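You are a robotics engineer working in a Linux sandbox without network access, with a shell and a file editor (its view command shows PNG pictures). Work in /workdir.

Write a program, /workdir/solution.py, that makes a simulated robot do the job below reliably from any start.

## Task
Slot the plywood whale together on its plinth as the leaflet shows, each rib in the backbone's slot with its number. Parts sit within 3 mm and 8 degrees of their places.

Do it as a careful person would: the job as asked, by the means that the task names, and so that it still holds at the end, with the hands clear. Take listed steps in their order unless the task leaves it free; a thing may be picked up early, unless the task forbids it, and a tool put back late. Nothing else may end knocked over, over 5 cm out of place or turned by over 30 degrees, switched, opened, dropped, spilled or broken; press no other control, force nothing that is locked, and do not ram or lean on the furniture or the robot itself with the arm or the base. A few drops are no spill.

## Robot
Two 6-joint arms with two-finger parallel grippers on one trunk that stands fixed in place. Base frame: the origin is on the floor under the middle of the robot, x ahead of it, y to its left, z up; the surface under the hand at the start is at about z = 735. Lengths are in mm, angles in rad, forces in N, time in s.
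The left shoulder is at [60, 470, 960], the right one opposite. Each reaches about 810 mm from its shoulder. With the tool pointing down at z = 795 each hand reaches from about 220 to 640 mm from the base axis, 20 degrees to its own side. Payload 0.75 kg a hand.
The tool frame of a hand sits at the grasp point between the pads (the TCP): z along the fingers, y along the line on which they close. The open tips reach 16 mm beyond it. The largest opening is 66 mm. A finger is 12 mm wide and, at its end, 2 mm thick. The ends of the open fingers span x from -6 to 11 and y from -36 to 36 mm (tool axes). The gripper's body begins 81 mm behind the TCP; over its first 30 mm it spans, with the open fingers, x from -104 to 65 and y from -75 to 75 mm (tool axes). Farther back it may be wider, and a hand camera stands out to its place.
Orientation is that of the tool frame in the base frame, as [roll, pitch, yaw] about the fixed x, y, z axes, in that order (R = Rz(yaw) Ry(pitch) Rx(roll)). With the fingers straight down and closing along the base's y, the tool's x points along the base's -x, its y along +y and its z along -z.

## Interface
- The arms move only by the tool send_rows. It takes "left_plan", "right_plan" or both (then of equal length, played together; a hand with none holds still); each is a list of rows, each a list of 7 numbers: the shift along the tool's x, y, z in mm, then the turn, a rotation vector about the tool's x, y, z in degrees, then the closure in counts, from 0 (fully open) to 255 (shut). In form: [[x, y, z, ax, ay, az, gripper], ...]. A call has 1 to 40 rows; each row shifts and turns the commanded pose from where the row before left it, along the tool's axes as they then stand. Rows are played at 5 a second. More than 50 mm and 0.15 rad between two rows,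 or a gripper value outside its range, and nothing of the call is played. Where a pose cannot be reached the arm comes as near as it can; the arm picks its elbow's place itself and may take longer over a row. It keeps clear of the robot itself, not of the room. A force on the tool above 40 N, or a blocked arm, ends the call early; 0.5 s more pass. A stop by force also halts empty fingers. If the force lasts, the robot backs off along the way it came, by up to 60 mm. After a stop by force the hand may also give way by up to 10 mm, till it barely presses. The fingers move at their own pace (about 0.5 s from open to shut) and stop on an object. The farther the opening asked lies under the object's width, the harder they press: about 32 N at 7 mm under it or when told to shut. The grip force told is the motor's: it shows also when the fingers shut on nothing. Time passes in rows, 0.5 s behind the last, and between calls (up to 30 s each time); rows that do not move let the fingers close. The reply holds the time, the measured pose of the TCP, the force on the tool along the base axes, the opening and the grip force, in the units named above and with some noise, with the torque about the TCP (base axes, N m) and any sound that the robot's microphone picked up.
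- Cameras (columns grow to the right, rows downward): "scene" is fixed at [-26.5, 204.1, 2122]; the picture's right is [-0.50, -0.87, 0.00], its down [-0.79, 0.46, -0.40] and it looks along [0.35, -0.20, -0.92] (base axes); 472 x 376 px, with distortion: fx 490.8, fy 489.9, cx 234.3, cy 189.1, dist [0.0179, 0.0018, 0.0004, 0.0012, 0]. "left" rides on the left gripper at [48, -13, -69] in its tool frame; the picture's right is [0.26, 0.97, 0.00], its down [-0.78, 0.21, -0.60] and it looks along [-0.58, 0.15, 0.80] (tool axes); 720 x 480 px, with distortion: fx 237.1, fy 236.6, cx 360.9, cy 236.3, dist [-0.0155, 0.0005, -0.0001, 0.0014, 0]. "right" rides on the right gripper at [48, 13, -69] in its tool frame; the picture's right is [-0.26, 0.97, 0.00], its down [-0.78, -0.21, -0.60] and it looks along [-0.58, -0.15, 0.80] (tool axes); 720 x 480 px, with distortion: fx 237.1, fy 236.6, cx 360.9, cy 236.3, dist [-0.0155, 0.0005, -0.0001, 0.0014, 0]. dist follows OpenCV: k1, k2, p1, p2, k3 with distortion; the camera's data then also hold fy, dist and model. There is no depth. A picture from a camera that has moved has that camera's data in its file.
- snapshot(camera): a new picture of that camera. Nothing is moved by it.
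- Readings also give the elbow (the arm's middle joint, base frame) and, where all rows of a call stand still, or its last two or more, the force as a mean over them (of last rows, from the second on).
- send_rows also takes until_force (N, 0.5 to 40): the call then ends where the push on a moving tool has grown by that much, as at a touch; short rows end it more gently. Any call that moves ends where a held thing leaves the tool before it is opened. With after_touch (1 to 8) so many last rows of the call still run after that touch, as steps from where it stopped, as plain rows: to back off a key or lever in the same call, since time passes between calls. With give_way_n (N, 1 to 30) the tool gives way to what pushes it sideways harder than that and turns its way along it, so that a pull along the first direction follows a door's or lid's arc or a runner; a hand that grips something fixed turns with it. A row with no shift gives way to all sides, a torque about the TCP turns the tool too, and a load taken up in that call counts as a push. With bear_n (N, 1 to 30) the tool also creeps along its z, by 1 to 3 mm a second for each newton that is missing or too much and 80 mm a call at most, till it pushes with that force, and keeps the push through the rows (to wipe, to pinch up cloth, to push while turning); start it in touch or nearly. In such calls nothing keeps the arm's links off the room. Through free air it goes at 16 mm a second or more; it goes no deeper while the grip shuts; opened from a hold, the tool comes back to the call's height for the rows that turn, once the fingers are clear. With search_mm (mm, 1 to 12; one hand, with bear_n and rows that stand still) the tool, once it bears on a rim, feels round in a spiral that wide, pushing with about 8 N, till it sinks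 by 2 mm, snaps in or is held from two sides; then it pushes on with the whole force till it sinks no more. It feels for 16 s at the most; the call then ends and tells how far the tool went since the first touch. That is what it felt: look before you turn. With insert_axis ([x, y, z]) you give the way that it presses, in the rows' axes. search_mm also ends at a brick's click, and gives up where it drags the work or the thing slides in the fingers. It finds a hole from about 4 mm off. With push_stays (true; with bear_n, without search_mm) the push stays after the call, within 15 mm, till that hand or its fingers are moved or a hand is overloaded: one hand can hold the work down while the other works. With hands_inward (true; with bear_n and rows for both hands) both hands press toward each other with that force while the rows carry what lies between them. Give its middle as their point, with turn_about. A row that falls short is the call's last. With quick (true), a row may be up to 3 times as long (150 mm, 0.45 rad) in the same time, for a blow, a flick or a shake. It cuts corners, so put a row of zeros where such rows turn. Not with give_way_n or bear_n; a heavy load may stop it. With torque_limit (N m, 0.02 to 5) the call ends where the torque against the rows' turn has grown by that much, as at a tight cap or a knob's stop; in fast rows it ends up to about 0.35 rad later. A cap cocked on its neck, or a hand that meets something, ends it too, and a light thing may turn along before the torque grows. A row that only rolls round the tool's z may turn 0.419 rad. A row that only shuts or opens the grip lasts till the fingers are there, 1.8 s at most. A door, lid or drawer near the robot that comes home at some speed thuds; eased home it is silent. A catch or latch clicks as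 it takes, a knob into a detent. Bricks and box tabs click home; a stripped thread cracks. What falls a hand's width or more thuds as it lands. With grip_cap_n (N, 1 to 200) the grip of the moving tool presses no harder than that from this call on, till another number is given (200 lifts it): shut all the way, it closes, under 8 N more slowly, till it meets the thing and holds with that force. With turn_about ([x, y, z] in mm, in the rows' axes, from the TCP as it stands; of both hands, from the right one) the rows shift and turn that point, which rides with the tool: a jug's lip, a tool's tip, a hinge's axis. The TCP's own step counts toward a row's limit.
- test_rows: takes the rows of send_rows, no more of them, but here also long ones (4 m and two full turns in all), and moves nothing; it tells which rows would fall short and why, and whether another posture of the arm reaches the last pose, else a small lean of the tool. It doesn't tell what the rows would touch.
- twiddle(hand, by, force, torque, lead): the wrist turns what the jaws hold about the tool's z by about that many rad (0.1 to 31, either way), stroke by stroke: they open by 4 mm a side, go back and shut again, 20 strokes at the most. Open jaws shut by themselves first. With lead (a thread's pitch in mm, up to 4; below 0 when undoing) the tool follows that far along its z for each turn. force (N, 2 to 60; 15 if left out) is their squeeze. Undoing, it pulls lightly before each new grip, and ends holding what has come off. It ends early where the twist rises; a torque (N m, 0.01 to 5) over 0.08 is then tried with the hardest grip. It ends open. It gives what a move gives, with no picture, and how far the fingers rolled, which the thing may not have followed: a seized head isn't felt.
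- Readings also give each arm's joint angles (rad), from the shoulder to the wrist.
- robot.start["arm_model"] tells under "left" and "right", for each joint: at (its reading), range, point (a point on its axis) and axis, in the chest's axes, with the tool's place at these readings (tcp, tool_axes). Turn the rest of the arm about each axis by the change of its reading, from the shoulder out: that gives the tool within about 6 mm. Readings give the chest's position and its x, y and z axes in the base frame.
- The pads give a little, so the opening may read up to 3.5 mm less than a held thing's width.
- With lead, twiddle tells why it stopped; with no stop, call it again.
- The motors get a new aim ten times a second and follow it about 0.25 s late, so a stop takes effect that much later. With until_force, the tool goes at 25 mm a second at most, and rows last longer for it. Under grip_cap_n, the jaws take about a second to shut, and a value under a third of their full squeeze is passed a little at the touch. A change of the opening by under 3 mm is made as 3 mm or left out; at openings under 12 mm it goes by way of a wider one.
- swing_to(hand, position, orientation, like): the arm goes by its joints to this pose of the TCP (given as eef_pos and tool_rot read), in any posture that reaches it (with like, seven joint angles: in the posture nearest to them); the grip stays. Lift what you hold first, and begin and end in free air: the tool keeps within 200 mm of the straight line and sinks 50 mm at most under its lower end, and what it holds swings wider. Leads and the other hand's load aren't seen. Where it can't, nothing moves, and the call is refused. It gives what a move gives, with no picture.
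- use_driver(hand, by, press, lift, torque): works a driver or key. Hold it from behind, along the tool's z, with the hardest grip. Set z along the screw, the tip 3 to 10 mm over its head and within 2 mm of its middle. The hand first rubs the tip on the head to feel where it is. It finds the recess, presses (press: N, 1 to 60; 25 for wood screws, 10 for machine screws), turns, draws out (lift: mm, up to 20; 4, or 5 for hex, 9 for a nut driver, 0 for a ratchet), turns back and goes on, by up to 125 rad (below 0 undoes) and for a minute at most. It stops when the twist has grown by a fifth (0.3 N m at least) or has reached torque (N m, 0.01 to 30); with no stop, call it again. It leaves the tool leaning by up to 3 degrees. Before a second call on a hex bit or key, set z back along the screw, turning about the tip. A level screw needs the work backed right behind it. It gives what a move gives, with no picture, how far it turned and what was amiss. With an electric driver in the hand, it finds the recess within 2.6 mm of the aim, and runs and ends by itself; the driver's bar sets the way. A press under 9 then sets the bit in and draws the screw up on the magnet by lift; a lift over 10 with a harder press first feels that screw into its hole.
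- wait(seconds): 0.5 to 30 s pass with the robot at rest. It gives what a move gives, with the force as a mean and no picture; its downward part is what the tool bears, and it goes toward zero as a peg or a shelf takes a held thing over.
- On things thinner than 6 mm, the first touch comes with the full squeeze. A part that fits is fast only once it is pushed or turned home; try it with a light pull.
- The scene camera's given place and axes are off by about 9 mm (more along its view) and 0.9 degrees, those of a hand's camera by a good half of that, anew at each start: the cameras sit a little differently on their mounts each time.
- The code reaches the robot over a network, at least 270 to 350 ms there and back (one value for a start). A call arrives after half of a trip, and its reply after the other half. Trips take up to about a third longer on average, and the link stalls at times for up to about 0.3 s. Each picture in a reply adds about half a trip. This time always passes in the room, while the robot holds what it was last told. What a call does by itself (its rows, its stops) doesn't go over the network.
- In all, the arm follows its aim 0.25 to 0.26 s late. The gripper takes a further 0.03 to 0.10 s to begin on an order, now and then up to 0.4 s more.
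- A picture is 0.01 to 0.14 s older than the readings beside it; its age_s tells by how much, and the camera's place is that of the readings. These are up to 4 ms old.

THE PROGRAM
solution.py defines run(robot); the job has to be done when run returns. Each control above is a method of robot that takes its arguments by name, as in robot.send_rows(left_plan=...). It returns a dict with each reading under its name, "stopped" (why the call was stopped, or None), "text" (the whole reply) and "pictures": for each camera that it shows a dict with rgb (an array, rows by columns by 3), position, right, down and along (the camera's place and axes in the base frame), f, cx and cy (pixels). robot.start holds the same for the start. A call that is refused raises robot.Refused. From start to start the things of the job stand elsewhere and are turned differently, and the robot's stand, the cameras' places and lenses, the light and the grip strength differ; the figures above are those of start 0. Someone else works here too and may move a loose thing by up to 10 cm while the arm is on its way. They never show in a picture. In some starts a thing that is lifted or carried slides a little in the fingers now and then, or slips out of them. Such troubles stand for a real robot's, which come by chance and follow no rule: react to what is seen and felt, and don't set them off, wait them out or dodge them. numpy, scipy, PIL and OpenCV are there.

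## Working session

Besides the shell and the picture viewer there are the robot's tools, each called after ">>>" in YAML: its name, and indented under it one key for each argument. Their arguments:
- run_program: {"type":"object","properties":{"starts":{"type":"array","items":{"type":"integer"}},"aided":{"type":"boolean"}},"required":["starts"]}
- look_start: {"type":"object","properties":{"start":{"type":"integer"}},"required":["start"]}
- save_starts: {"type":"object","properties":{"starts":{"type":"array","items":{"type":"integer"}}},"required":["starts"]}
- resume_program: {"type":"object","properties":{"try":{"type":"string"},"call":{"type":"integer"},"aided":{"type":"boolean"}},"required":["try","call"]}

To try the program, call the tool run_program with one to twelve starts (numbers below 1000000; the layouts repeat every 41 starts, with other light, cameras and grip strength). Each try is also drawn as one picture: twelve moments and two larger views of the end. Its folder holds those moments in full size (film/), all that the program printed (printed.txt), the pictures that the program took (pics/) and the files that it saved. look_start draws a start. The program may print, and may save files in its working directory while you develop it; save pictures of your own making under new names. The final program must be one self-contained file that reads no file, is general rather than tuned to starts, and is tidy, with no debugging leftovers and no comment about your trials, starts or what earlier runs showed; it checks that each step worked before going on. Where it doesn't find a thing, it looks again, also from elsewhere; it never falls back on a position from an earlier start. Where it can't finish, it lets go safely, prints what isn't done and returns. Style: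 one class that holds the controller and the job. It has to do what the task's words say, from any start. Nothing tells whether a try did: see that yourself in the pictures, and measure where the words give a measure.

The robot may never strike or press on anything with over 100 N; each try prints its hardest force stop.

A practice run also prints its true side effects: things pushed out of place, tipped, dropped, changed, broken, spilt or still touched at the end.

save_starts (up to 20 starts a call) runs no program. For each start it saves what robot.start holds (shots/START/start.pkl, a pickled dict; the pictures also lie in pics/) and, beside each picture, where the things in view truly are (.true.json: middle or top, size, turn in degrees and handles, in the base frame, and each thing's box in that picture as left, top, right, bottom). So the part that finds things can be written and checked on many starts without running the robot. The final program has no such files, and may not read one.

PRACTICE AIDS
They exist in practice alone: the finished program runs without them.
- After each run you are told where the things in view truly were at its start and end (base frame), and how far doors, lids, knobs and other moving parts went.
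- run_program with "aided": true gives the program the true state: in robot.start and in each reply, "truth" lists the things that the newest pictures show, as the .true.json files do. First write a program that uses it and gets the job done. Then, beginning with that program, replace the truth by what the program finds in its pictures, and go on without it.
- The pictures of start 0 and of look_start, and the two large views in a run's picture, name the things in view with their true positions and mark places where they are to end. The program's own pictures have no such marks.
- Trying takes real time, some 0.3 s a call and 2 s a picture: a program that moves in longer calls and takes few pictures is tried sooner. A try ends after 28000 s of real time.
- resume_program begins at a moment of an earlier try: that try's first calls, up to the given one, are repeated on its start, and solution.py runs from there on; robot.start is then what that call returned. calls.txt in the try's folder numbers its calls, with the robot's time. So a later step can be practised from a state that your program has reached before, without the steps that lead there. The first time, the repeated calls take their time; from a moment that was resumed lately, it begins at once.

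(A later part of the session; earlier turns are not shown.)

>>> run_program:
  starts: [41,43,47,49,52,56,59,60,124,125,126,129]
  aided: true

```text
start 41: the program ran to its end; ended at 5507 s after 2656 calls; force stops 0; side effects: none; picture: runs/046_start41/film.png
truly, at the start (base frame, mm): slotted plinth middle [418.0, -26.0, 745.0], turned -85.0 degrees; plywood leg middle [662.0, 349.0, 782.0], turned -100.0 degrees; plywood leg middle [617.0, -382.0, 782.0], turned -86.0 degrees; blue wave middle [396.0, 398.0, 757.0], turned -100.0 degrees; teal wave middle [402.0, -397.0, 757.0], turned -86.0 degrees; black name plate middle [348.0, -401.0, 756.0], turned -86.0 degrees; beige rib middle [441.0, 343.0, 772.0], turned -100.0 degrees; blue rib middle [494.0, 333.0, 776.0], turned -100.0 degrees; white flipper rib middle [556.0, 369.0, 779.0], turned -100.0 degrees; beige rib middle [600.0, 314.0, 780.0], turned -100.0 degrees; blue rib middle [617.0, 404.0, 779.0], turned -100.0 degrees; white rib middle [511.0, 424.0, 778.0], turned -100.0 degrees; beige rib middle [566.0, -432.0, 775.0], turned -86.0 degrees; blue rib middle [560.0, -340.0, 772.0], turned -86.0 degrees; white rib middle [506.0, -344.0, 769.0], turned -86.0 degrees; beige rib middle [459.0, -439.0, 766.0], turned -86.0 degrees
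truly, at the end (base frame, mm): slotted plinth middle [418.0, -26.0, 745.0], turned -85.0 degrees; plywood leg middle [411.0, 62.0, 786.0], turned -175.0 degrees; plywood leg middle [421.0, -57.0, 786.0], turned -175.0 degrees; blue wave middle [458.0, 56.0, 761.0], turned -85.0 degrees; teal wave middle [471.0, -100.0, 761.0], turned 95.0 degrees; black name plate middle [373.0, -90.0, 760.0], turned -85.0 degrees; beige rib middle [406.0, 122.0, 826.0], turned -175.0 degrees; blue rib middle [408.0, 98.0, 827.0], turned -175.0 degrees; white flipper rib middle [410.0, 75.0, 827.0], turned 5.0 degrees; beige rib middle [488.0, 221.0, 738.0], turned 85.0 degrees; blue rib middle [414.0, 26.0, 827.0], turned -175.0 degrees; white rib middle [416.0, 3.0, 827.0], turned -176.0 degrees; beige rib middle [418.0, -21.0, 827.0], turned -176.0 degrees; blue rib middle [420.0, -45.0, 826.0], turned -175.0 degrees; white rib middle [552.0, -152.0, 738.0], turned -49.0 degrees; beige rib middle [506.0, -278.0, 762.0], turned 180.0 degrees
GIVEN UP rib 4
GIVEN UP rib 9
GIVEN UP rib 10
GIVEN UP rib 11
GIVEN UP rib 12
GIVEN UP fluke
The whale is built.

start 43: the program ran to its end; ended at 4729 s after 2109 calls; force stops 0; side effects: none; picture: runs/046_start43/film.png
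truly, at the start (base frame, mm): slotted plinth middle [452.0, -46.0, 745.0], turned -92.0 degrees; plywood leg middle [558.0, 333.0, 782.0], turned -105.0 degrees; plywood leg middle [584.0, -384.0, 782.0], turned -77.0 degrees; blue wave middle [297.0, 404.0, 757.0], turned -105.0 degrees; teal wave middle [374.0, -431.0, 757.0], turned -77.0 degrees; black name plate middle [321.0, -443.0, 756.0], turned -77.0 degrees; beige rib middle [337.0, 345.0, 772.0], turned -105.0 degrees; blue rib middle [389.0, 331.0, 776.0], turned -105.0 degrees; white flipper rib middle [454.0, 361.0, 779.0], turned -105.0 degrees; beige rib middle [494.0, 302.0, 780.0], turned -105.0 degrees; blue rib middle [518.0, 391.0, 779.0], turned -105.0 degrees; white rib middle [414.0, 420.0, 778.0], turned -105.0 degrees; beige rib middle [542.0, -441.0, 775.0], turned -77.0 degrees; blue rib middle [522.0, -351.0, 772.0], turned -77.0 degrees; white rib middle [469.0, -363.0, 769.0], turned -77.0 degrees; beige rib middle [436.0, -464.0, 766.0], turned -77.0 degrees
truly, at the end (base frame, mm): slotted plinth middle [452.0, -46.0, 745.0], turned -92.0 degrees; plywood leg middle [455.0, 42.0, 786.0], turned 178.0 degrees; plywood leg middle [451.0, -78.0, 786.0], turned 178.0 degrees; blue wave middle [501.0, 30.0, 761.0], turned 88.0 degrees; teal wave middle [496.0, -126.0, 761.0], turned -92.0 degrees; black name plate middle [400.0, -104.0, 760.0], turned -92.0 degrees; beige rib middle [457.0, 102.0, 826.0], turned -2.0 degrees; blue rib middle [456.0, 78.0, 827.0], turned 178.0 degrees; white flipper rib middle [455.0, 54.0, 827.0], turned 179.0 degrees; beige rib middle [455.0, 30.0, 827.0], turned -2.0 degrees; blue rib middle [454.0, 6.0, 827.0], turned 178.0 degrees; white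 rib middle [453.0, -18.0, 827.0], turned -2.0 degrees; beige rib middle [452.0, -42.0, 827.0], turned -1.0 degrees; blue rib middle [451.0, -66.0, 826.0], turned 178.0 degrees; white rib middle [451.0, -90.0, 826.0], turned 178.0 degrees; beige rib middle [450.0, -114.0, 827.0], turned 178.0 degrees
GIVEN UP rib 12
The whale is built.

start 47: the program ran to its end; ended at 1644 s after 680 calls; force stops 0; side effects: none; picture: runs/046_start47/film.png
truly, at the start (base frame, mm): slotted plinth middle [441.0, 7.0, 745.0], turned -94.0 degrees; plywood leg middle [599.0, 321.0, 782.0], turned -103.0 degrees; plywood leg middle [569.0, -364.0, 782.0], turned -90.0 degrees; blue wave middle [336.0, 384.0, 757.0], turned -103.0 degrees; teal wave middle [353.0, -364.0, 757.0], turned -90.0 degrees; black name plate middle [299.0, -364.0, 756.0], turned -90.0 degrees; beige rib middle [378.0, 327.0, 772.0], turned -103.0 degrees; blue rib middle [431.0, 314.0, 776.0], turned -103.0 degrees; white flipper rib middle [494.0, 346.0, 779.0], turned -103.0 degrees; beige rib middle [536.0, 289.0, 780.0], turned -103.0 degrees; blue rib middle [557.0, 379.0, 779.0], turned -103.0 degrees; white rib middle [452.0, 404.0, 778.0], turned -103.0 degrees; beige rib middle [515.0, -410.0, 775.0], turned -90.0 degrees; blue rib middle [515.0, -318.0, 772.0], turned -90.0 degrees; white rib middle [461.0, -318.0, 769.0], turned -90.0 degrees; beige rib middle [407.0, -410.0, 766.0], turned -90.0 degrees
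truly, at the end (base frame, mm): slotted plinth middle [441.0, 7.0, 745.0], turned -94.0 degrees; plywood leg middle [447.0, 95.0, 786.0], turned 176.0 degrees; plywood leg middle [440.0, -25.0, 786.0], turned -4.0 degrees; blue wave middle [493.0, 82.0, 761.0], turned 86.0 degrees; teal wave middle [484.0, -73.0, 761.0], turned 86.0 degrees; black name plate middle [388.0, -50.0, 760.0], turned -94.0 degrees; beige rib middle [377.0, 327.0, 772.0], turned -103.0 degrees; blue rib middle [430.0, 314.0, 776.0], turned -103.0 degrees; white flipper rib middle [493.0, 347.0, 779.0], turned -103.0 degrees; beige rib middle [535.0, 289.0, 780.0], turned -103.0 degrees; blue rib middle [556.0, 379.0, 779.0], turned -103.0 degrees; white rib middle [451.0, 404.0, 778.0], turned -103.0 degrees; beige rib middle [516.0, -410.0, 775.0], turned -90.0 degrees; blue rib middle [516.0, -318.0, 772.0], turned -90.0 degrees; white rib middle [462.0, -318.0, 769.0], turned -90.0 degrees; beige rib middle [408.0, -410.0, 766.0], turned -90.0 degrees
Not in place: backbone, rib 1, rib 2, rib 3, rib 4, rib 5, rib 6, rib 7, rib 8, rib 9, rib 10, rib 11, rib 12, fluke, spout.

start 49: the program ran to its end; ended at 4054 s after 2014 calls; force stops 0; side effects: none; picture: runs/046_start49/film.png
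truly, at the start (base frame, mm): slotted plinth middle [378.0, 19.0, 745.0], turned -84.0 degrees; plywood leg middle [543.0, 434.0, 782.0], turned -89.0 degrees; plywood leg middle [553.0, -313.0, 782.0], turned -84.0 degrees; blue wave middle [273.0, 429.0, 757.0], turned -89.0 degrees; teal wave middle [338.0, -335.0, 757.0], turned -84.0 degrees; black name plate middle [284.0, -340.0, 756.0], turned -84.0 degrees; beige rib middle [328.0, 384.0, 772.0], turned -89.0 degrees; blue rib middle [382.0, 385.0, 776.0], turned -89.0 degrees; white flipper rib middle [435.0, 432.0, 779.0], turned -89.0 degrees; beige rib middle [490.0, 387.0, 780.0], turned -89.0 degrees; blue rib middle [488.0, 479.0, 779.0], turned -89.0 degrees; white rib middle [380.0, 477.0, 778.0], turned -89.0 degrees; beige rib middle [504.0, -364.0, 775.0], turned -84.0 degrees; blue rib middle [494.0, -272.0, 772.0], turned -84.0 degrees; white rib middle [441.0, -278.0, 769.0], turned -84.0 degrees; beige rib middle [396.0, -375.0, 766.0], turned -84.0 degrees
truly, at the end (base frame, mm): 
GIVEN UP name plate
The whale is built.

start 52: the program ran to its end; ended at 6184 s after 2654 calls; force stops 0; side effects: none; picture: runs/046_start52/film.png
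truly, at the start (base frame, mm): slotted plinth middle [482.0, 63.0, 745.0], turned -92.0 degrees; plywood leg middle [651.0, 418.0, 782.0], turned -94.0 degrees; plywood leg middle [684.0, -343.0, 782.0], turned -86.0 degrees; blue wave middle [382.0, 434.0, 757.0], turned -94.0 degrees; teal wave middle [469.0, -359.0, 757.0], turned -86.0 degrees; black name plate middle [415.0, -363.0, 756.0], turned -86.0 degrees; beige rib middle [433.0, 385.0, 772.0], turned -94.0 degrees; blue rib middle [487.0, 382.0, 776.0], turned -94.0 degrees; white flipper rib middle [543.0, 424.0, 779.0], turned -94.0 degrees; beige rib middle [594.0, 375.0, 780.0], turned -94.0 degrees; blue rib middle [600.0, 467.0, 779.0], turned -94.0 degrees; white rib middle [492.0, 473.0, 778.0], turned -94.0 degrees; beige rib middle [634.0, -393.0, 775.0], turned -86.0 degrees; blue rib middle [627.0, -301.0, 772.0], turned -86.0 degrees; white rib middle [573.0, -305.0, 769.0], turned -86.0 degrees; beige rib middle [526.0, -401.0, 766.0], turned -86.0 degrees
truly, at the end (base frame, mm): slotted plinth middle [482.0, 63.0, 745.0], turned -92.0 degrees; plywood leg middle [486.0, 151.0, 786.0], turned -2.0 degrees; blue wave middle [532.0, 139.0, 761.0], turned 88.0 degrees; teal wave middle [527.0, -17.0, 761.0], turned 88.0 degrees; black name plate middle [430.0, 5.0, 760.0], turned -92.0 degrees; beige rib middle [488.0, 211.0, 826.0], turned -3.0 degrees; blue rib middle [487.0, 187.0, 827.0], turned -2.0 degrees; white flipper rib middle [486.0, 163.0, 827.0], turned -2.0 degrees; beige rib middle [579.0, 285.0, 767.0], turned -101.0 degrees; blue rib middle [484.0, 115.0, 827.0], turned 177.0 degrees; white rib middle [483.0, 91.0, 827.0], turned -2.0 degrees; beige rib middle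 [482.0, 68.0, 827.0], turned -2.0 degrees; blue rib middle [481.0, 43.0, 826.0], turned 178.0 degrees; white rib middle [413.0, -230.0, 757.0], turned -180.0 degrees; beige rib middle [409.0, -170.0, 755.0], turned 171.0 degrees; blue rib middle [468.0, -210.0, 753.0], turned 180.0 degrees
GIVEN UP rib 4
GIVEN UP rib 9
GIVEN UP rib 10
GIVEN UP rib 11
GIVEN UP rib 12
GIVEN UP fluke
The whale is built.

start 56: the program ran to its end; ended at 3923 s after 1901 calls; force stops 0; side effects: none; picture: runs/046_start56/film.png
truly, at the start (base frame, mm): slotted plinth middle [432.0, 69.0, 745.0], turned -100.0 degrees; plywood leg middle [556.0, 520.0, 782.0], turned -75.0 degrees; plywood leg middle [673.0, -295.0, 782.0], turned -98.0 degrees; blue wave middle [295.0, 449.0, 757.0], turned -75.0 degrees; teal wave middle [459.0, -266.0, 757.0], turned -98.0 degrees; black name plate middle [406.0, -259.0, 756.0], turned -98.0 degrees; beige rib middle [360.0, 419.0, 772.0], turned -75.0 degrees; blue rib middle [412.0, 433.0, 776.0], turned -75.0 degrees; white flipper rib middle [452.0, 492.0, 779.0], turned -75.0 degrees; beige rib middle [516.0, 462.0, 780.0], turned -75.0 degrees; blue rib middle [492.0, 550.0, 779.0], turned -75.0 degrees; white rib middle [388.0, 522.0, 778.0], turned -75.0 degrees; beige rib middle [614.0, -333.0, 775.0], turned -98.0 degrees; blue rib middle [626.0, -242.0, 772.0], turned -98.0 degrees; white rib middle [573.0, -235.0, 769.0], turned -98.0 degrees; beige rib middle [507.0, -319.0, 766.0], turned -98.0 degrees
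truly, at the end (base frame, mm): slotted plinth middle [432.0, 69.0, 745.0], turned -100.0 degrees; plywood leg middle [447.0, 156.0, 786.0], turned 170.0 degrees; plywood leg middle [427.0, 37.0, 786.0], turned 170.0 degrees; blue wave middle [492.0, 137.0, 761.0], turned 80.0 degrees; teal wave middle [465.0, -16.0, 761.0], turned -100.0 degrees; black name plate middle [372.0, 18.0, 760.0], turned -100.0 degrees; beige rib middle [457.0, 215.0, 826.0], turned -9.0 degrees; blue rib middle [453.0, 191.0, 827.0], turned 170.0 degrees; white flipper rib middle [449.0, 168.0, 827.0], turned -10.0 degrees; beige rib middle [445.0, 144.0, 827.0], turned 171.0 degrees; blue rib middle [441.0, 121.0, 827.0], turned -10.0 degrees; white rib middle [437.0, 97.0, 827.0], turned 170.0 degrees; beige rib middle [433.0, 73.0, 827.0], turned -9.0 degrees; blue rib middle [429.0, 50.0, 826.0], turned 170.0 degrees; white rib middle [425.0, 26.0, 826.0], turned 171.0 degrees; beige rib middle [421.0, 2.0, 827.0], turned 170.0 degrees
GIVEN UP fluke
The whale is built.

start 59: the program ran to its end; ended at 1529 s after 571 calls; force stops 0; side effects: none; picture: runs/046_start59/film.png
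truly, at the start (base frame, mm): slotted plinth middle [440.0, 20.0, 745.0], turned -84.0 degrees; plywood leg middle [601.0, 351.0, 782.0], turned -89.0 degrees; plywood leg middle [613.0, -422.0, 782.0], turned -106.0 degrees; blue wave middle [331.0, 347.0, 757.0], turned -89.0 degrees; teal wave middle [405.0, -362.0, 757.0], turned -106.0 degrees; black name plate middle [353.0, -347.0, 756.0], turned -106.0 degrees; beige rib middle [386.0, 302.0, 772.0], turned -89.0 degrees; blue rib middle [440.0, 302.0, 776.0], turned -89.0 degrees; white flipper rib middle [493.0, 349.0, 779.0], turned -89.0 degrees; beige rib middle [548.0, 304.0, 780.0], turned -89.0 degrees; blue rib middle [547.0, 396.0, 779.0], turned -89.0 degrees; white rib middle [439.0, 394.0, 778.0], turned -89.0 degrees; beige rib middle [548.0, -451.0, 775.0], turned -106.0 degrees; blue rib middle [573.0, -363.0, 772.0], turned -106.0 degrees; white rib middle [521.0, -348.0, 769.0], turned -106.0 degrees; beige rib middle [444.0, -421.0, 766.0], turned -106.0 degrees
truly, at the end (base frame, mm): slotted plinth middle [440.0, 20.0, 745.0], turned -84.0 degrees; plywood leg middle [542.0, 348.0, 754.0], turned -89.0 degrees; plywood leg middle [616.0, -423.0, 782.0], turned -106.0 degrees; blue wave middle [480.0, 102.0, 761.0], turned 96.0 degrees; teal wave middle [495.0, -53.0, 761.0], turned 96.0 degrees; black name plate middle [396.0, -45.0, 760.0], turned -84.0 degrees; beige rib middle [386.0, 302.0, 772.0], turned -89.0 degrees; blue rib middle [440.0, 302.0, 776.0], turned -89.0 degrees; white flipper rib middle [493.0, 349.0, 779.0], turned -89.0 degrees; beige rib middle [548.0, 303.0, 780.0], turned -89.0 degrees; blue rib middle [547.0, 396.0, 779.0], turned -90.0 degrees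; white rib middle [439.0, 394.0, 778.0], turned -89.0 degrees; beige rib middle [551.0, -452.0, 775.0], turned -106.0 degrees; blue rib middle [577.0, -364.0, 772.0], turned -106.0 degrees; white rib middle [526.0, -349.0, 769.0], turned -106.0 degrees; beige rib middle [448.0, -422.0, 766.0], turned -106.0 degrees
Not in place: front leg, hind leg, backbone, rib 1, rib 2, rib 3, rib 4, rib 5, rib 6, rib 7, rib 8, rib 9, rib 10, rib 11, rib 12, fluke, spout.

start 60: the program ran to its end; ended at 5348 s after 2142 calls; force stops 0; side effects: none; picture: runs/046_start60/film.png
truly, at the start (base frame, mm): slotted plinth middle [442.0, -16.0, 745.0], turned -88.0 degrees; plywood leg middle [679.0, 352.0, 782.0], turned -77.0 degrees; plywood leg middle [640.0, -455.0, 782.0], turned -104.0 degrees; blue wave middle [416.0, 289.0, 757.0], turned -77.0 degrees; teal wave middle [430.0, -405.0, 757.0], turned -104.0 degrees; black name plate middle [377.0, -392.0, 756.0], turned -104.0 degrees; beige rib middle [480.0, 257.0, 772.0], turned -77.0 degrees; blue rib middle [532.0, 269.0, 776.0], turned -77.0 degrees; white flipper rib middle [574.0, 327.0, 779.0], turned -77.0 degrees; beige rib middle [637.0, 295.0, 780.0], turned -77.0 degrees; blue rib middle [616.0, 384.0, 779.0], turned -77.0 degrees; white rib middle [511.0, 359.0, 778.0], turned -77.0 degrees; beige rib middle [577.0, -487.0, 775.0], turned -104.0 degrees; blue rib middle [598.0, -398.0, 772.0], turned -104.0 degrees; white rib middle [546.0, -385.0, 769.0], turned -104.0 degrees; beige rib middle [472.0, -462.0, 766.0], turned -104.0 degrees
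truly, at the end (base frame, mm): slotted plinth middle [442.0, -16.0, 745.0], turned -88.0 degrees; plywood leg middle [439.0, 72.0, 786.0], turned -178.0 degrees; plywood leg middle [443.0, -48.0, 786.0], turned -178.0 degrees; blue wave middle [486.0, 63.0, 761.0], turned 92.0 degrees; teal wave middle [491.0, -93.0, 761.0], turned 92.0 degrees; black name plate middle [394.0, -77.0, 760.0], turned -88.0 degrees; beige rib middle [436.0, 132.0, 826.0], turned 2.0 degrees; blue rib middle [437.0, 108.0, 827.0], turned 2.0 degrees; white flipper rib middle [438.0, 84.0, 827.0], turned 2.0 degrees; beige rib middle [439.0, 60.0, 827.0], turned 2.0 degrees; blue rib middle [440.0, 36.0, 827.0], turned 2.0 degrees; white rib middle [441.0, 12.0, 827.0], turned 3.0 degrees; beige rib middle [442.0, -12.0, 827.0], turned -178.0 degrees; blue rib middle [442.0, -36.0, 826.0], turned -178.0 degrees; white rib middle [444.0, -60.0, 826.0], turned 2.0 degrees; beige rib middle [444.0, -84.0, 827.0], turned -178.0 degrees
GIVEN UP rib 12
The whale is built.

start 124: the program ran to its end; ended at 3711 s after 1945 calls; force stops 0; side effects: none; picture: runs/046_start124/film.png
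truly, at the start (base frame, mm): slotted plinth middle [493.0, 50.0, 745.0], turned -95.0 degrees; plywood leg middle [604.0, 437.0, 782.0], turned -82.0 degrees; plywood leg middle [617.0, -306.0, 782.0], turned -82.0 degrees; blue wave middle [337.0, 401.0, 757.0], turned -82.0 degrees; teal wave middle [403.0, -335.0, 757.0], turned -82.0 degrees; black name plate middle [349.0, -342.0, 756.0], turned -82.0 degrees; beige rib middle [396.0, 362.0, 772.0], turned -82.0 degrees; blue rib middle [450.0, 369.0, 776.0], turned -82.0 degrees; white flipper rib middle [497.0, 422.0, 779.0], turned -82.0 degrees; beige rib middle [557.0, 384.0, 780.0], turned -82.0 degrees; blue rib middle [545.0, 475.0, 779.0], turned -82.0 degrees; white rib middle [438.0, 461.0, 778.0], turned -82.0 degrees; beige rib middle [569.0, -359.0, 775.0], turned -82.0 degrees; blue rib middle [557.0, -268.0, 772.0], turned -82.0 degrees; white rib middle [504.0, -275.0, 769.0], turned -82.0 degrees; beige rib middle [462.0, -373.0, 766.0], turned -82.0 degrees
truly, at the end (base frame, mm): slotted plinth middle [466.0, 43.0, 745.0], turned -99.0 degrees; plywood leg middle [462.0, 11.0, 786.0], turned -9.0 degrees; blue wave middle [525.0, 113.0, 761.0], turned 82.0 degrees; teal wave middle [502.0, -41.0, 761.0], turned -99.0 degrees; black name plate middle [408.0, -9.0, 760.0], turned -98.0 degrees; beige rib middle [489.0, 189.0, 826.0], turned -9.0 degrees; blue rib middle [486.0, 166.0, 827.0], turned -9.0 degrees; white flipper rib middle [482.0, 142.0, 827.0], turned -9.0 degrees; beige rib middle [478.0, 118.0, 827.0], turned -9.0 degrees; blue rib middle [475.0, 94.0, 827.0], turned -9.0 degrees; white rib middle [471.0, 71.0, 827.0], turned 171.0 degrees; beige rib middle [468.0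, 47.0, 827.0], turned -8.0 degrees; blue rib middle [464.0, 23.0, 826.0], turned -8.0 degrees; white rib middle [460.0, 0.0, 826.0], turned 172.0 degrees; beige rib middle [457.0, -25.0, 827.0], turned 171.0 degrees; blue rib middle [454.0, -48.0, 828.0], turned -8.0 degrees
The whale is built.

start 125: the program ran to its end; ended at 2359 s after 803 calls; force stops 0; side effects: none; picture: runs/046_start125/film.png
truly, at the start (base frame, mm): slotted plinth middle [452.0, -46.0, 745.0], turned -92.0 degrees; plywood leg middle [558.0, 333.0, 782.0], turned -105.0 degrees; plywood leg middle [584.0, -384.0, 782.0], turned -77.0 degrees; blue wave middle [297.0, 404.0, 757.0], turned -105.0 degrees; teal wave middle [374.0, -431.0, 757.0], turned -77.0 degrees; black name plate middle [321.0, -443.0, 756.0], turned -77.0 degrees; beige rib middle [337.0, 345.0, 772.0], turned -105.0 degrees; blue rib middle [389.0, 331.0, 776.0], turned -105.0 degrees; white flipper rib middle [454.0, 361.0, 779.0], turned -105.0 degrees; beige rib middle [494.0, 302.0, 780.0], turned -105.0 degrees; blue rib middle [518.0, 391.0, 779.0], turned -105.0 degrees; white rib middle [414.0, 420.0, 778.0], turned -105.0 degrees; beige rib middle [542.0, -441.0, 775.0], turned -77.0 degrees; blue rib middle [522.0, -351.0, 772.0], turned -77.0 degrees; white rib middle [469.0, -363.0, 769.0], turned -77.0 degrees; beige rib middle [436.0, -464.0, 766.0], turned -77.0 degrees
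truly, at the end (base frame, mm): slotted plinth middle [452.0, -46.0, 745.0], turned -92.0 degrees; plywood leg middle [455.0, 42.0, 786.0], turned -2.0 degrees; plywood leg middle [479.0, -102.0, 772.0], turned 61.0 degrees; blue wave middle [501.0, 30.0, 761.0], turned 88.0 degrees; teal wave middle [497.0, -125.0, 761.0], turned 88.0 degrees; black name plate middle [400.0, -104.0, 760.0], turned -92.0 degrees; beige rib middle [338.0, 345.0, 772.0], turned -105.0 degrees; blue rib middle [390.0, 331.0, 776.0], turned -105.0 degrees; white flipper rib middle [454.0, 361.0, 779.0], turned -105.0 degrees; beige rib middle [494.0, 302.0, 780.0], turned -105.0 degrees; blue rib middle [519.0, 391.0, 779.0], turned -105.0 degrees; white rib middle [414.0, 419.0, 778.0], turned -105.0 degrees; beige rib middle [542.0, -440.0, 775.0], turned -77.0 degrees; blue rib middle [522.0, -351.0, 772.0], turned -77.0 degrees; white rib middle [469.0, -362.0, 769.0], turned -77.0 degrees; beige rib middle [436.0, -464.0, 766.0], turned -77.0 degrees
Not in place: hind leg, backbone, rib 1, rib 2, rib 3, rib 4, rib 5, rib 6, rib 7, rib 8, rib 9, rib 10, rib 11, rib 12, fluke, spout.

start 126: the program ran to its end; ended at 3406 s after 1781 calls; force stops 0; side effects: none; picture: runs/046_start126/film.png
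truly, at the start (base frame, mm): slotted plinth middle [485.0, -2.0, 745.0], turned -99.0 degrees; plywood leg middle [662.0, 321.0, 782.0], turned -90.0 degrees; plywood leg middle [697.0, -462.0, 782.0], turned -117.0 degrees; blue wave middle [392.0, 319.0, 757.0], turned -90.0 degrees; teal wave middle [505.0, -364.0, 757.0], turned -117.0 degrees; black name plate middle [457.0, -339.0, 756.0], turned -117.0 degrees; beige rib middle [447.0, 274.0, 772.0], turned -90.0 degrees; blue rib middle [501.0, 274.0, 776.0], turned -90.0 degrees; white flipper rib middle [554.0, 321.0, 779.0], turned -90.0 degrees; beige rib middle [609.0, 275.0, 780.0], turned -90.0 degrees; blue rib middle [608.0, 367.0, 779.0], turned -90.0 degrees; white rib middle [500.0, 366.0, 778.0], turned -90.0 degrees; beige rib middle [628.0, -479.0, 775.0], turned -117.0 degrees; blue rib middle [670.0, -397.0, 772.0], turned -117.0 degrees; white rib middle [622.0, -372.0, 769.0], turned -117.0 degrees; beige rib middle [532.0, -429.0, 766.0], turned -117.0 degrees
truly, at the end (base frame, mm): slotted plinth middle [456.0, -7.0, 745.0], turned -102.0 degrees; plywood leg middle [474.0, 79.0, 786.0], turned 168.0 degrees; plywood leg middle [449.0, -38.0, 786.0], turned -12.0 degrees; blue wave middle [518.0, 59.0, 761.0], turned 78.0 degrees; teal wave middle [486.0, -93.0, 761.0], turned -102.0 degrees; black name plate middle [394.0, -56.0, 760.0], turned -102.0 degrees; beige rib middle [487.0, 138.0, 826.0], turned -12.0 degrees; blue rib middle [481.0, 114.0, 827.0], turned -12.0 degrees; white flipper rib middle [477.0, 91.0, 827.0], turned -12.0 degrees; beige rib middle [472.0, 67.0, 827.0], turned -12.0 degrees; blue rib middle [466.0, 44.0, 827.0], turned -12.0 degrees; white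 rib middle [462.0, 20.0, 827.0], turned -12.0 degrees; beige rib middle [457.0, -3.0, 827.0], turned 168.0 degrees; blue rib middle [452.0, -27.0, 826.0], turned 168.0 degrees; white rib middle [447.0, -50.0, 826.0], turned -12.0 degrees; beige rib middle [442.0, -74.0, 827.0], turned -12.0 degrees
The whale is built.

start 129: the program ran to its end; ended at 3750 s after 1883 calls; force stops 0; side effects: none; picture: runs/046_start129/film.png
truly, at the start (base frame, mm): slotted plinth middle [441.0, 7.0, 745.0], turned -94.0 degrees; plywood leg middle [599.0, 321.0, 782.0], turned -103.0 degrees; plywood leg middle [569.0, -364.0, 782.0], turned -90.0 degrees; blue wave middle [336.0, 384.0, 757.0], turned -103.0 degrees; teal wave middle [353.0, -364.0, 757.0], turned -90.0 degrees; black name plate middle [299.0, -364.0, 756.0], turned -90.0 degrees; beige rib middle [378.0, 327.0, 772.0], turned -103.0 degrees; blue rib middle [431.0, 314.0, 776.0], turned -103.0 degrees; white flipper rib middle [494.0, 346.0, 779.0], turned -103.0 degrees; beige rib middle [536.0, 289.0, 780.0], turned -103.0 degrees; blue rib middle [557.0, 379.0, 779.0], turned -103.0 degrees; white rib middle [452.0, 404.0, 778.0], turned -103.0 degrees; beige rib middle [515.0, -410.0, 775.0], turned -90.0 degrees; blue rib middle [515.0, -318.0, 772.0], turned -90.0 degrees; white rib middle [461.0, -318.0, 769.0], turned -90.0 degrees; beige rib middle [407.0, -410.0, 766.0], turned -90.0 degrees
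truly, at the end (base frame, mm): slotted plinth middle [442.0, 7.0, 745.0], turned -94.0 degrees; plywood leg middle [440.0, -24.0, 786.0], turned 177.0 degrees; blue wave middle [493.0, 82.0, 761.0], turned -93.0 degrees; teal wave middle [484.0, -73.0, 761.0], turned 86.0 degrees; black name plate middle [388.0, -50.0, 760.0], turned -94.0 degrees; beige rib middle [450.0, 156.0, 826.0], turned -3.0 degrees; blue rib middle [449.0, 132.0, 827.0], turned -4.0 degrees; white flipper rib middle [448.0, 108.0, 827.0], turned -3.0 degrees; beige rib middle [447.0, 84.0, 827.0], turned -3.0 degrees; blue rib middle [445.0, 60.0, 827.0], turned -3.0 degrees; white rib middle [444.0, 36.0, 827.0], turned -3.0 degrees; beige rib middle [442.0, 12.0, 827.0], turned 177.0 degrees; blue rib middle [441.0, -12.0, 826.0], turned 177.0 degrees; white rib middle [439.0, -36.0, 826.0], turned 177.0 degrees; beige rib middle [438.0, -60.0, 827.0], turned 176.0 degrees; blue rib middle [437.0, -84.0, 828.0], turned 177.0 degrees
The whale is built.
```

```bash
cd /workdir; ls runs | tail -15; wc -l src/*.py; df -h . | tail -1
```

```text
045_start56
045_start59
045_start60
046_start124
046_start125
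046_start126
046_start129
046_start41
046_start43
046_start47
046_start49
046_start52
046_start56
046_start59
046_start60
   335 src/a_geom.py
   270 src/b_model.py
   433 src/c_vision.py
   370 src/d_core.py
   179 src/e_plan.py
   599 src/f_job.py
    53 src/x_log.py
    53 src/y_drop.py
    15 src/y_move.py
     8 src/y_stop.py
     7 src/y_surv.py
  2322 total
/dev/vda        252G   34G   48G  42% /
```

```bash
cd /workdir; for d in runs/046_start41 runs/046_start52 runs/046_start43 runs/046_start60; do echo == $d; grep -E "DROPPED|CASE|SEEN|FOUND|TROUBLE|GIVEN|dragg" $d/log.txt | grep -v "on purpose" | cut -c1-170 | head -40; done
```

```text
== runs/046_start41
!! DROPPED name plate [ 355.33 -398.31  812.59] opening 0.0
CASE 'name plate' [32, 33, 34] [('black name plate', [265.0, -404.0, 738.0], -91.0, 90)]
SEEN name plate True [ 355.1  -398.23] [166, 25, 13]
SEEN name plate True [ 269.63 -402.31] [96, 92, 91]
FOUND name plate None [ 268. -401.  740.] tilt 85.0
!! DROPPED rib 4 [602.26 317.05 812.83] opening 0.0
CASE 'rib 4' [177, 178, 179] [('beige rib', [600.0, 308.0, 775.0], -100.0, 71)]
SEEN rib 4 True [601.85 317.  ] [64, 51, 37]
FOUND rib 4 None [599. 313. 774.] tilt 106.0
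!! TROUBLE in set_in Trouble the rib 4 does not go into its seat
!! TROUBLE in set_in Trouble the rib 4 does not go into its seat
!! TROUBLE in set_in Trouble the rib 4 does not go into its seat
!! GIVEN UP rib 4
!! DROPPED rib 8 [ 565.26 -337.67  808.97] opening 0.0
CASE 'rib 8' [281, 282, 283] [('blue rib', [561.0, -336.0, 768.0], -86.0, 67)]
SEEN rib 8 True [ 565.26 -337.51] [65, 64, 58]
FOUND rib 8 None [ 564. -335.  768.] tilt 61.0
!! TROUBLE in steady Trouble the rib 4 is not where it was
!! TROUBLE in steady Trouble the rib 4 is not where it was
!! TROUBLE in steady Trouble the rib 4 is not where it was
!! TROUBLE in steady Trouble the rib 4 is not where it was
!! GIVEN UP rib 9
!! TROUBLE in steady Trouble the rib 4 is not where it was
!! TROUBLE in steady Trouble the rib 4 is not where it was
!! TROUBLE in steady Trouble the rib 4 is not where it was
!! TROUBLE in steady Trouble the rib 4 is not where it was
!! GIVEN UP rib 10
!! DROPPED rib 11 [ 470.19 -181.89  921.86] opening 0.0
CASE 'rib 11' [347, 348, 349] []
SEEN rib 11 True [ 469.9  -181.76] [79, 54, 25]
FOUND rib 11 None [ 493. -206.  741.] tilt 90.0
   dragging ('right', array([ 499.96, -214.63,  760.9 ,   44.61, -166.49,  -29.36]), array([ 37.59, -13.68]))
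   dragged [39.04 -7.17  0.09]
!! TROUBLE in install Trouble no hand could bring the rib 11 to its seat from where it lay
SEEN rib 11 True [ 532.81 -213.22] [101, 94, 93]
FOUND rib 11 None [ 535. -211.  739.] tilt 87.0
!! TROUBLE in steady Trouble the rib 4 is not where it was
!! TROUBLE in steady Trouble the rib 4 is not where it was
!! GIVEN UP rib 11
!! TROUBLE in steady Trouble the rib 4 is not where it was
== runs/046_start52
!! DROPPED teal wave [ 470.37 -357.05  812.58] opening 0.0
CASE 'teal wave' [44, 45, 46] [('teal wave', [454.0, -361.0, 754.0], -86.0, 90)]
SEEN teal wave True [ 470.4  -357.42] [131, 25]
FOUND teal wave None [ 448. -358.  755.] tilt 91.0
!! DROPPED hind leg [ 664.57 -242.62  919.97] opening 0.0
CASE 'hind leg' [98, 99, 100] [('plywood leg', [595.0, -210.0, 738.0], -156.0, 90)]
SEEN hind leg True [ 665.56 -242.23] [150, 25]
SEEN hind leg True [ 594.49 -209.5 ] [146, 144, 135]
FOUND hind leg None [ 595. -209.  739.] tilt 90.0
   dragging ('right', array([ 591.25, -199.64,  759.81,    0.  ,  160.  ,    0.  ]), array([-70.,   0.]))
   dragged [-35.82  -0.41   0.04]
!! TROUBLE in install Trouble no hand could bring the hind leg to its seat from where it lay
SEEN hind leg True [ 558.87 -209.64] [144, 139, 138]
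FOUND hind leg None [ 564. -210.  739.] tilt 90.0
!! DROPPED rib 1 [429.98 386.77 811.5 ] opening 0.0
CASE 'rib 1' [140, 141, 142] [('beige rib', [382.0, 388.0, 754.0], -94.0, 90)]
SEEN rib 1 True [429.95 386.7 ] [116, 112, 111]
FOUND rib 1 None [378. 389. 755.] tilt 90.0
!! DROPPED rib 4 [583.5  335.75 878.17] opening 0.0
CASE 'rib 4' [212, 213, 214] [('beige rib', [579.0, 285.0, 767.0], -101.0, 88)]
SEEN rib 4 False [583.29 335.65] [25]
SEEN rib 4 False [481.77 141.02] [25]
SEEN rib 4 False [300 340] [25]
SEEN rib 4 False [300 115] [25]
SEEN rib 4 False [ 540 -110] [25]
SEEN rib 4 False [ 300 -110] [25]
SEEN rib 4 False [ 540 -335] [25]
SEEN rib 4 False [ 300 -335] [25, 2, -7]
SEEN rib 4 False [ 540 -560] [25]
SEEN rib 4 False [ 300 -560] [25]
!! TROUBLE in find_part Trouble the rib 4 is not to be found
SEEN rib 4 False [583.29 335.65] [25]
SEEN rib 4 False [481.4  141.44] [25]
SEEN rib 4 False [300 340] [25]
SEEN rib 4 False [300 115] [25]
SEEN rib 4 False [ 540 -110] [25]
SEEN rib 4 False [ 300 -110] [25]
SEEN rib 4 False [ 540 -335] [25]
SEEN rib 4 False [ 300 -335] [25, 4, -3]
SEEN rib 4 False [ 540 -560] [25]
== runs/046_start43
!! DROPPED name plate [ 327.21 -439.76  812.33] opening 0.0
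CASE 'name plate' [31, 32, 33] []
SEEN name plate True [ 327.14 -439.75] [60, 58, 51]
FOUND name plate None [ 320. -443.  768.] tilt 7.0
!! DROPPED front leg [555.2  278.17 847.67] opening 0.0
CASE 'front leg' [79, 80, 81] []
SEEN front leg True [555.46 278.5 ] [164, 162, 161]
FOUND front leg None [555. 278. 792.] tilt 0.0
!! DROPPED rib 1 [340.77 346.02 913.38] opening 0.0
CASE 'rib 1' [125, 126, 127] [('beige rib', [285.0, 361.0, 754.0], -115.0, 90)]
SEEN rib 1 True [340.63 346.65] [131, 128, 25]
FOUND rib 1 None [285. 364. 754.] tilt 91.0
!! DROPPED rib 3 [456.73 366.7  810.28] opening 0.0
CASE 'rib 3' [180, 181, 182] [('white flipper rib', [428.0, 365.0, 775.0], -106.0, 53), ('white rib', [413.0, 420.0, 778.0], -105.0, 5)]
SEEN rib 3 True [456.8  365.94] [128, 25]
FOUND rib 3 None [429. 369. 773.] tilt 53.0
!! TROUBLE in grip Trouble the rib 3 is not where it was
SEEN rib 3 True [428.93 369.64] [165, 163, 156]
FOUND rib 3 None [438. 362. 755.] tilt 91.0
!! DROPPED rib 12 [ 421.38 -369.84  811.71] opening 0.0
CASE 'rib 12' [351, 352, 353] []
SEEN rib 12 False [ 421.23 -369.95] [25, -5, -5]
SEEN rib 12 False [ 450.9  -157.66] [25, 16, 14]
SEEN rib 12 False [ 540 -335] [25, 9, 7]
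SEEN rib 12 False [ 300 -335] [25, -14, -15]
SEEN rib 12 False [ 540 -560] [25]
SEEN rib 12 False [ 300 -560] [25]
SEEN rib 12 False [ 540 -110] [25]
SEEN rib 12 False [ 300 -110] [25]
SEEN rib 12 False [540 115] [25]
SEEN rib 12 False [300 115] [25]
SEEN rib 12 False [540 340] [25]
SEEN rib 12 False [300 340] [25]
!! TROUBLE in find_part Trouble the rib 12 is not to be found
SEEN rib 12 False [ 421.23 -369.95] [25, -3, -4]
SEEN rib 12 False [ 451.54 -157.83] [25, 15, 13]
SEEN rib 12 False [ 540 -335] [25, 4, -7]
SEEN rib 12 False [ 300 -335] [25, -11, -15]
SEEN rib 12 False [ 540 -560] [25]
SEEN rib 12 False [ 300 -560] [25]
== runs/046_start60
!! DROPPED name plate [ 376.68 -391.32  810.64] opening 0.0
CASE 'name plate' [33, 34, 35] []
SEEN name plate True [ 376.74 -391.37] [63, 53, 52]
FOUND name plate right rack [ 375. -392.  754.] tilt 1.0
!! DROPPED blue wave [408.56 220.51 824.82] opening 0.0
CASE 'blue wave' [73, 74, 75] [('blue wave', [389.0, 190.0, 738.0], -29.0, 90)]
SEEN blue wave True [408.26 220.71] [123, 25]
FOUND blue wave None [385. 185. 740.] tilt 90.0
!! DROPPED rib 6 [511.36 358.58 813.2 ] opening 0.0
CASE 'rib 6' [219, 220, 221] [('white rib', [484.0, 356.0, 776.0], -76.0, 47)]
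SEEN rib 6 False [511.01 358.62] [25]
SEEN rib 6 False [439.36  11.98] [25, -51]
SEEN rib 6 False [300 340] [25]
SEEN rib 6 False [540 115] [25]
SEEN rib 6 False [300 115] [25]
SEEN rib 6 False [ 540 -110] [25]
SEEN rib 6 False [ 300 -110] [25]
SEEN rib 6 False [ 540 -335] [25]
SEEN rib 6 False [ 300 -335] [25]
SEEN rib 6 False [ 540 -560] [25]
SEEN rib 6 False [ 300 -560] [25]
!! TROUBLE in find_part Trouble the rib 6 is not to be found
SEEN rib 6 False [511.01 358.62] [25]
SEEN rib 6 False [439.17  11.27] [25, -46]
SEEN rib 6 False [300 340] [25]
SEEN rib 6 False [540 115] [25]
SEEN rib 6 False [300 115] [25]
SEEN rib 6 False [ 540 -110] [25]
SEEN rib 6 False [ 300 -110] [25]
SEEN rib 6 False [ 540 -335] [25]
SEEN rib 6 False [ 300 -335] [25]
SEEN rib 6 False [ 540 -560] [25]
SEEN rib 6 False [ 300 -560] [25]
!! TROUBLE in find_part Trouble the rib 6 is not to be found
SEEN rib 6 True [511.01 358.62] [84, 25]
FOUND rib 6 None [484. 355. 776.] tilt 47.0
!! DROPPED rib 7 [ 577.62 -488.33  809.44] opening 0.0
CASE 'rib 7' [311, 312, 313] [('beige rib', [552.0, -478.0, 771.0], -104.0, 54)]
SEEN rib 7 True [ 577.6  -488.26] [112, 112, 110]
FOUND rib 7 None [ 551. -479.  771.] tilt 54.0
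```

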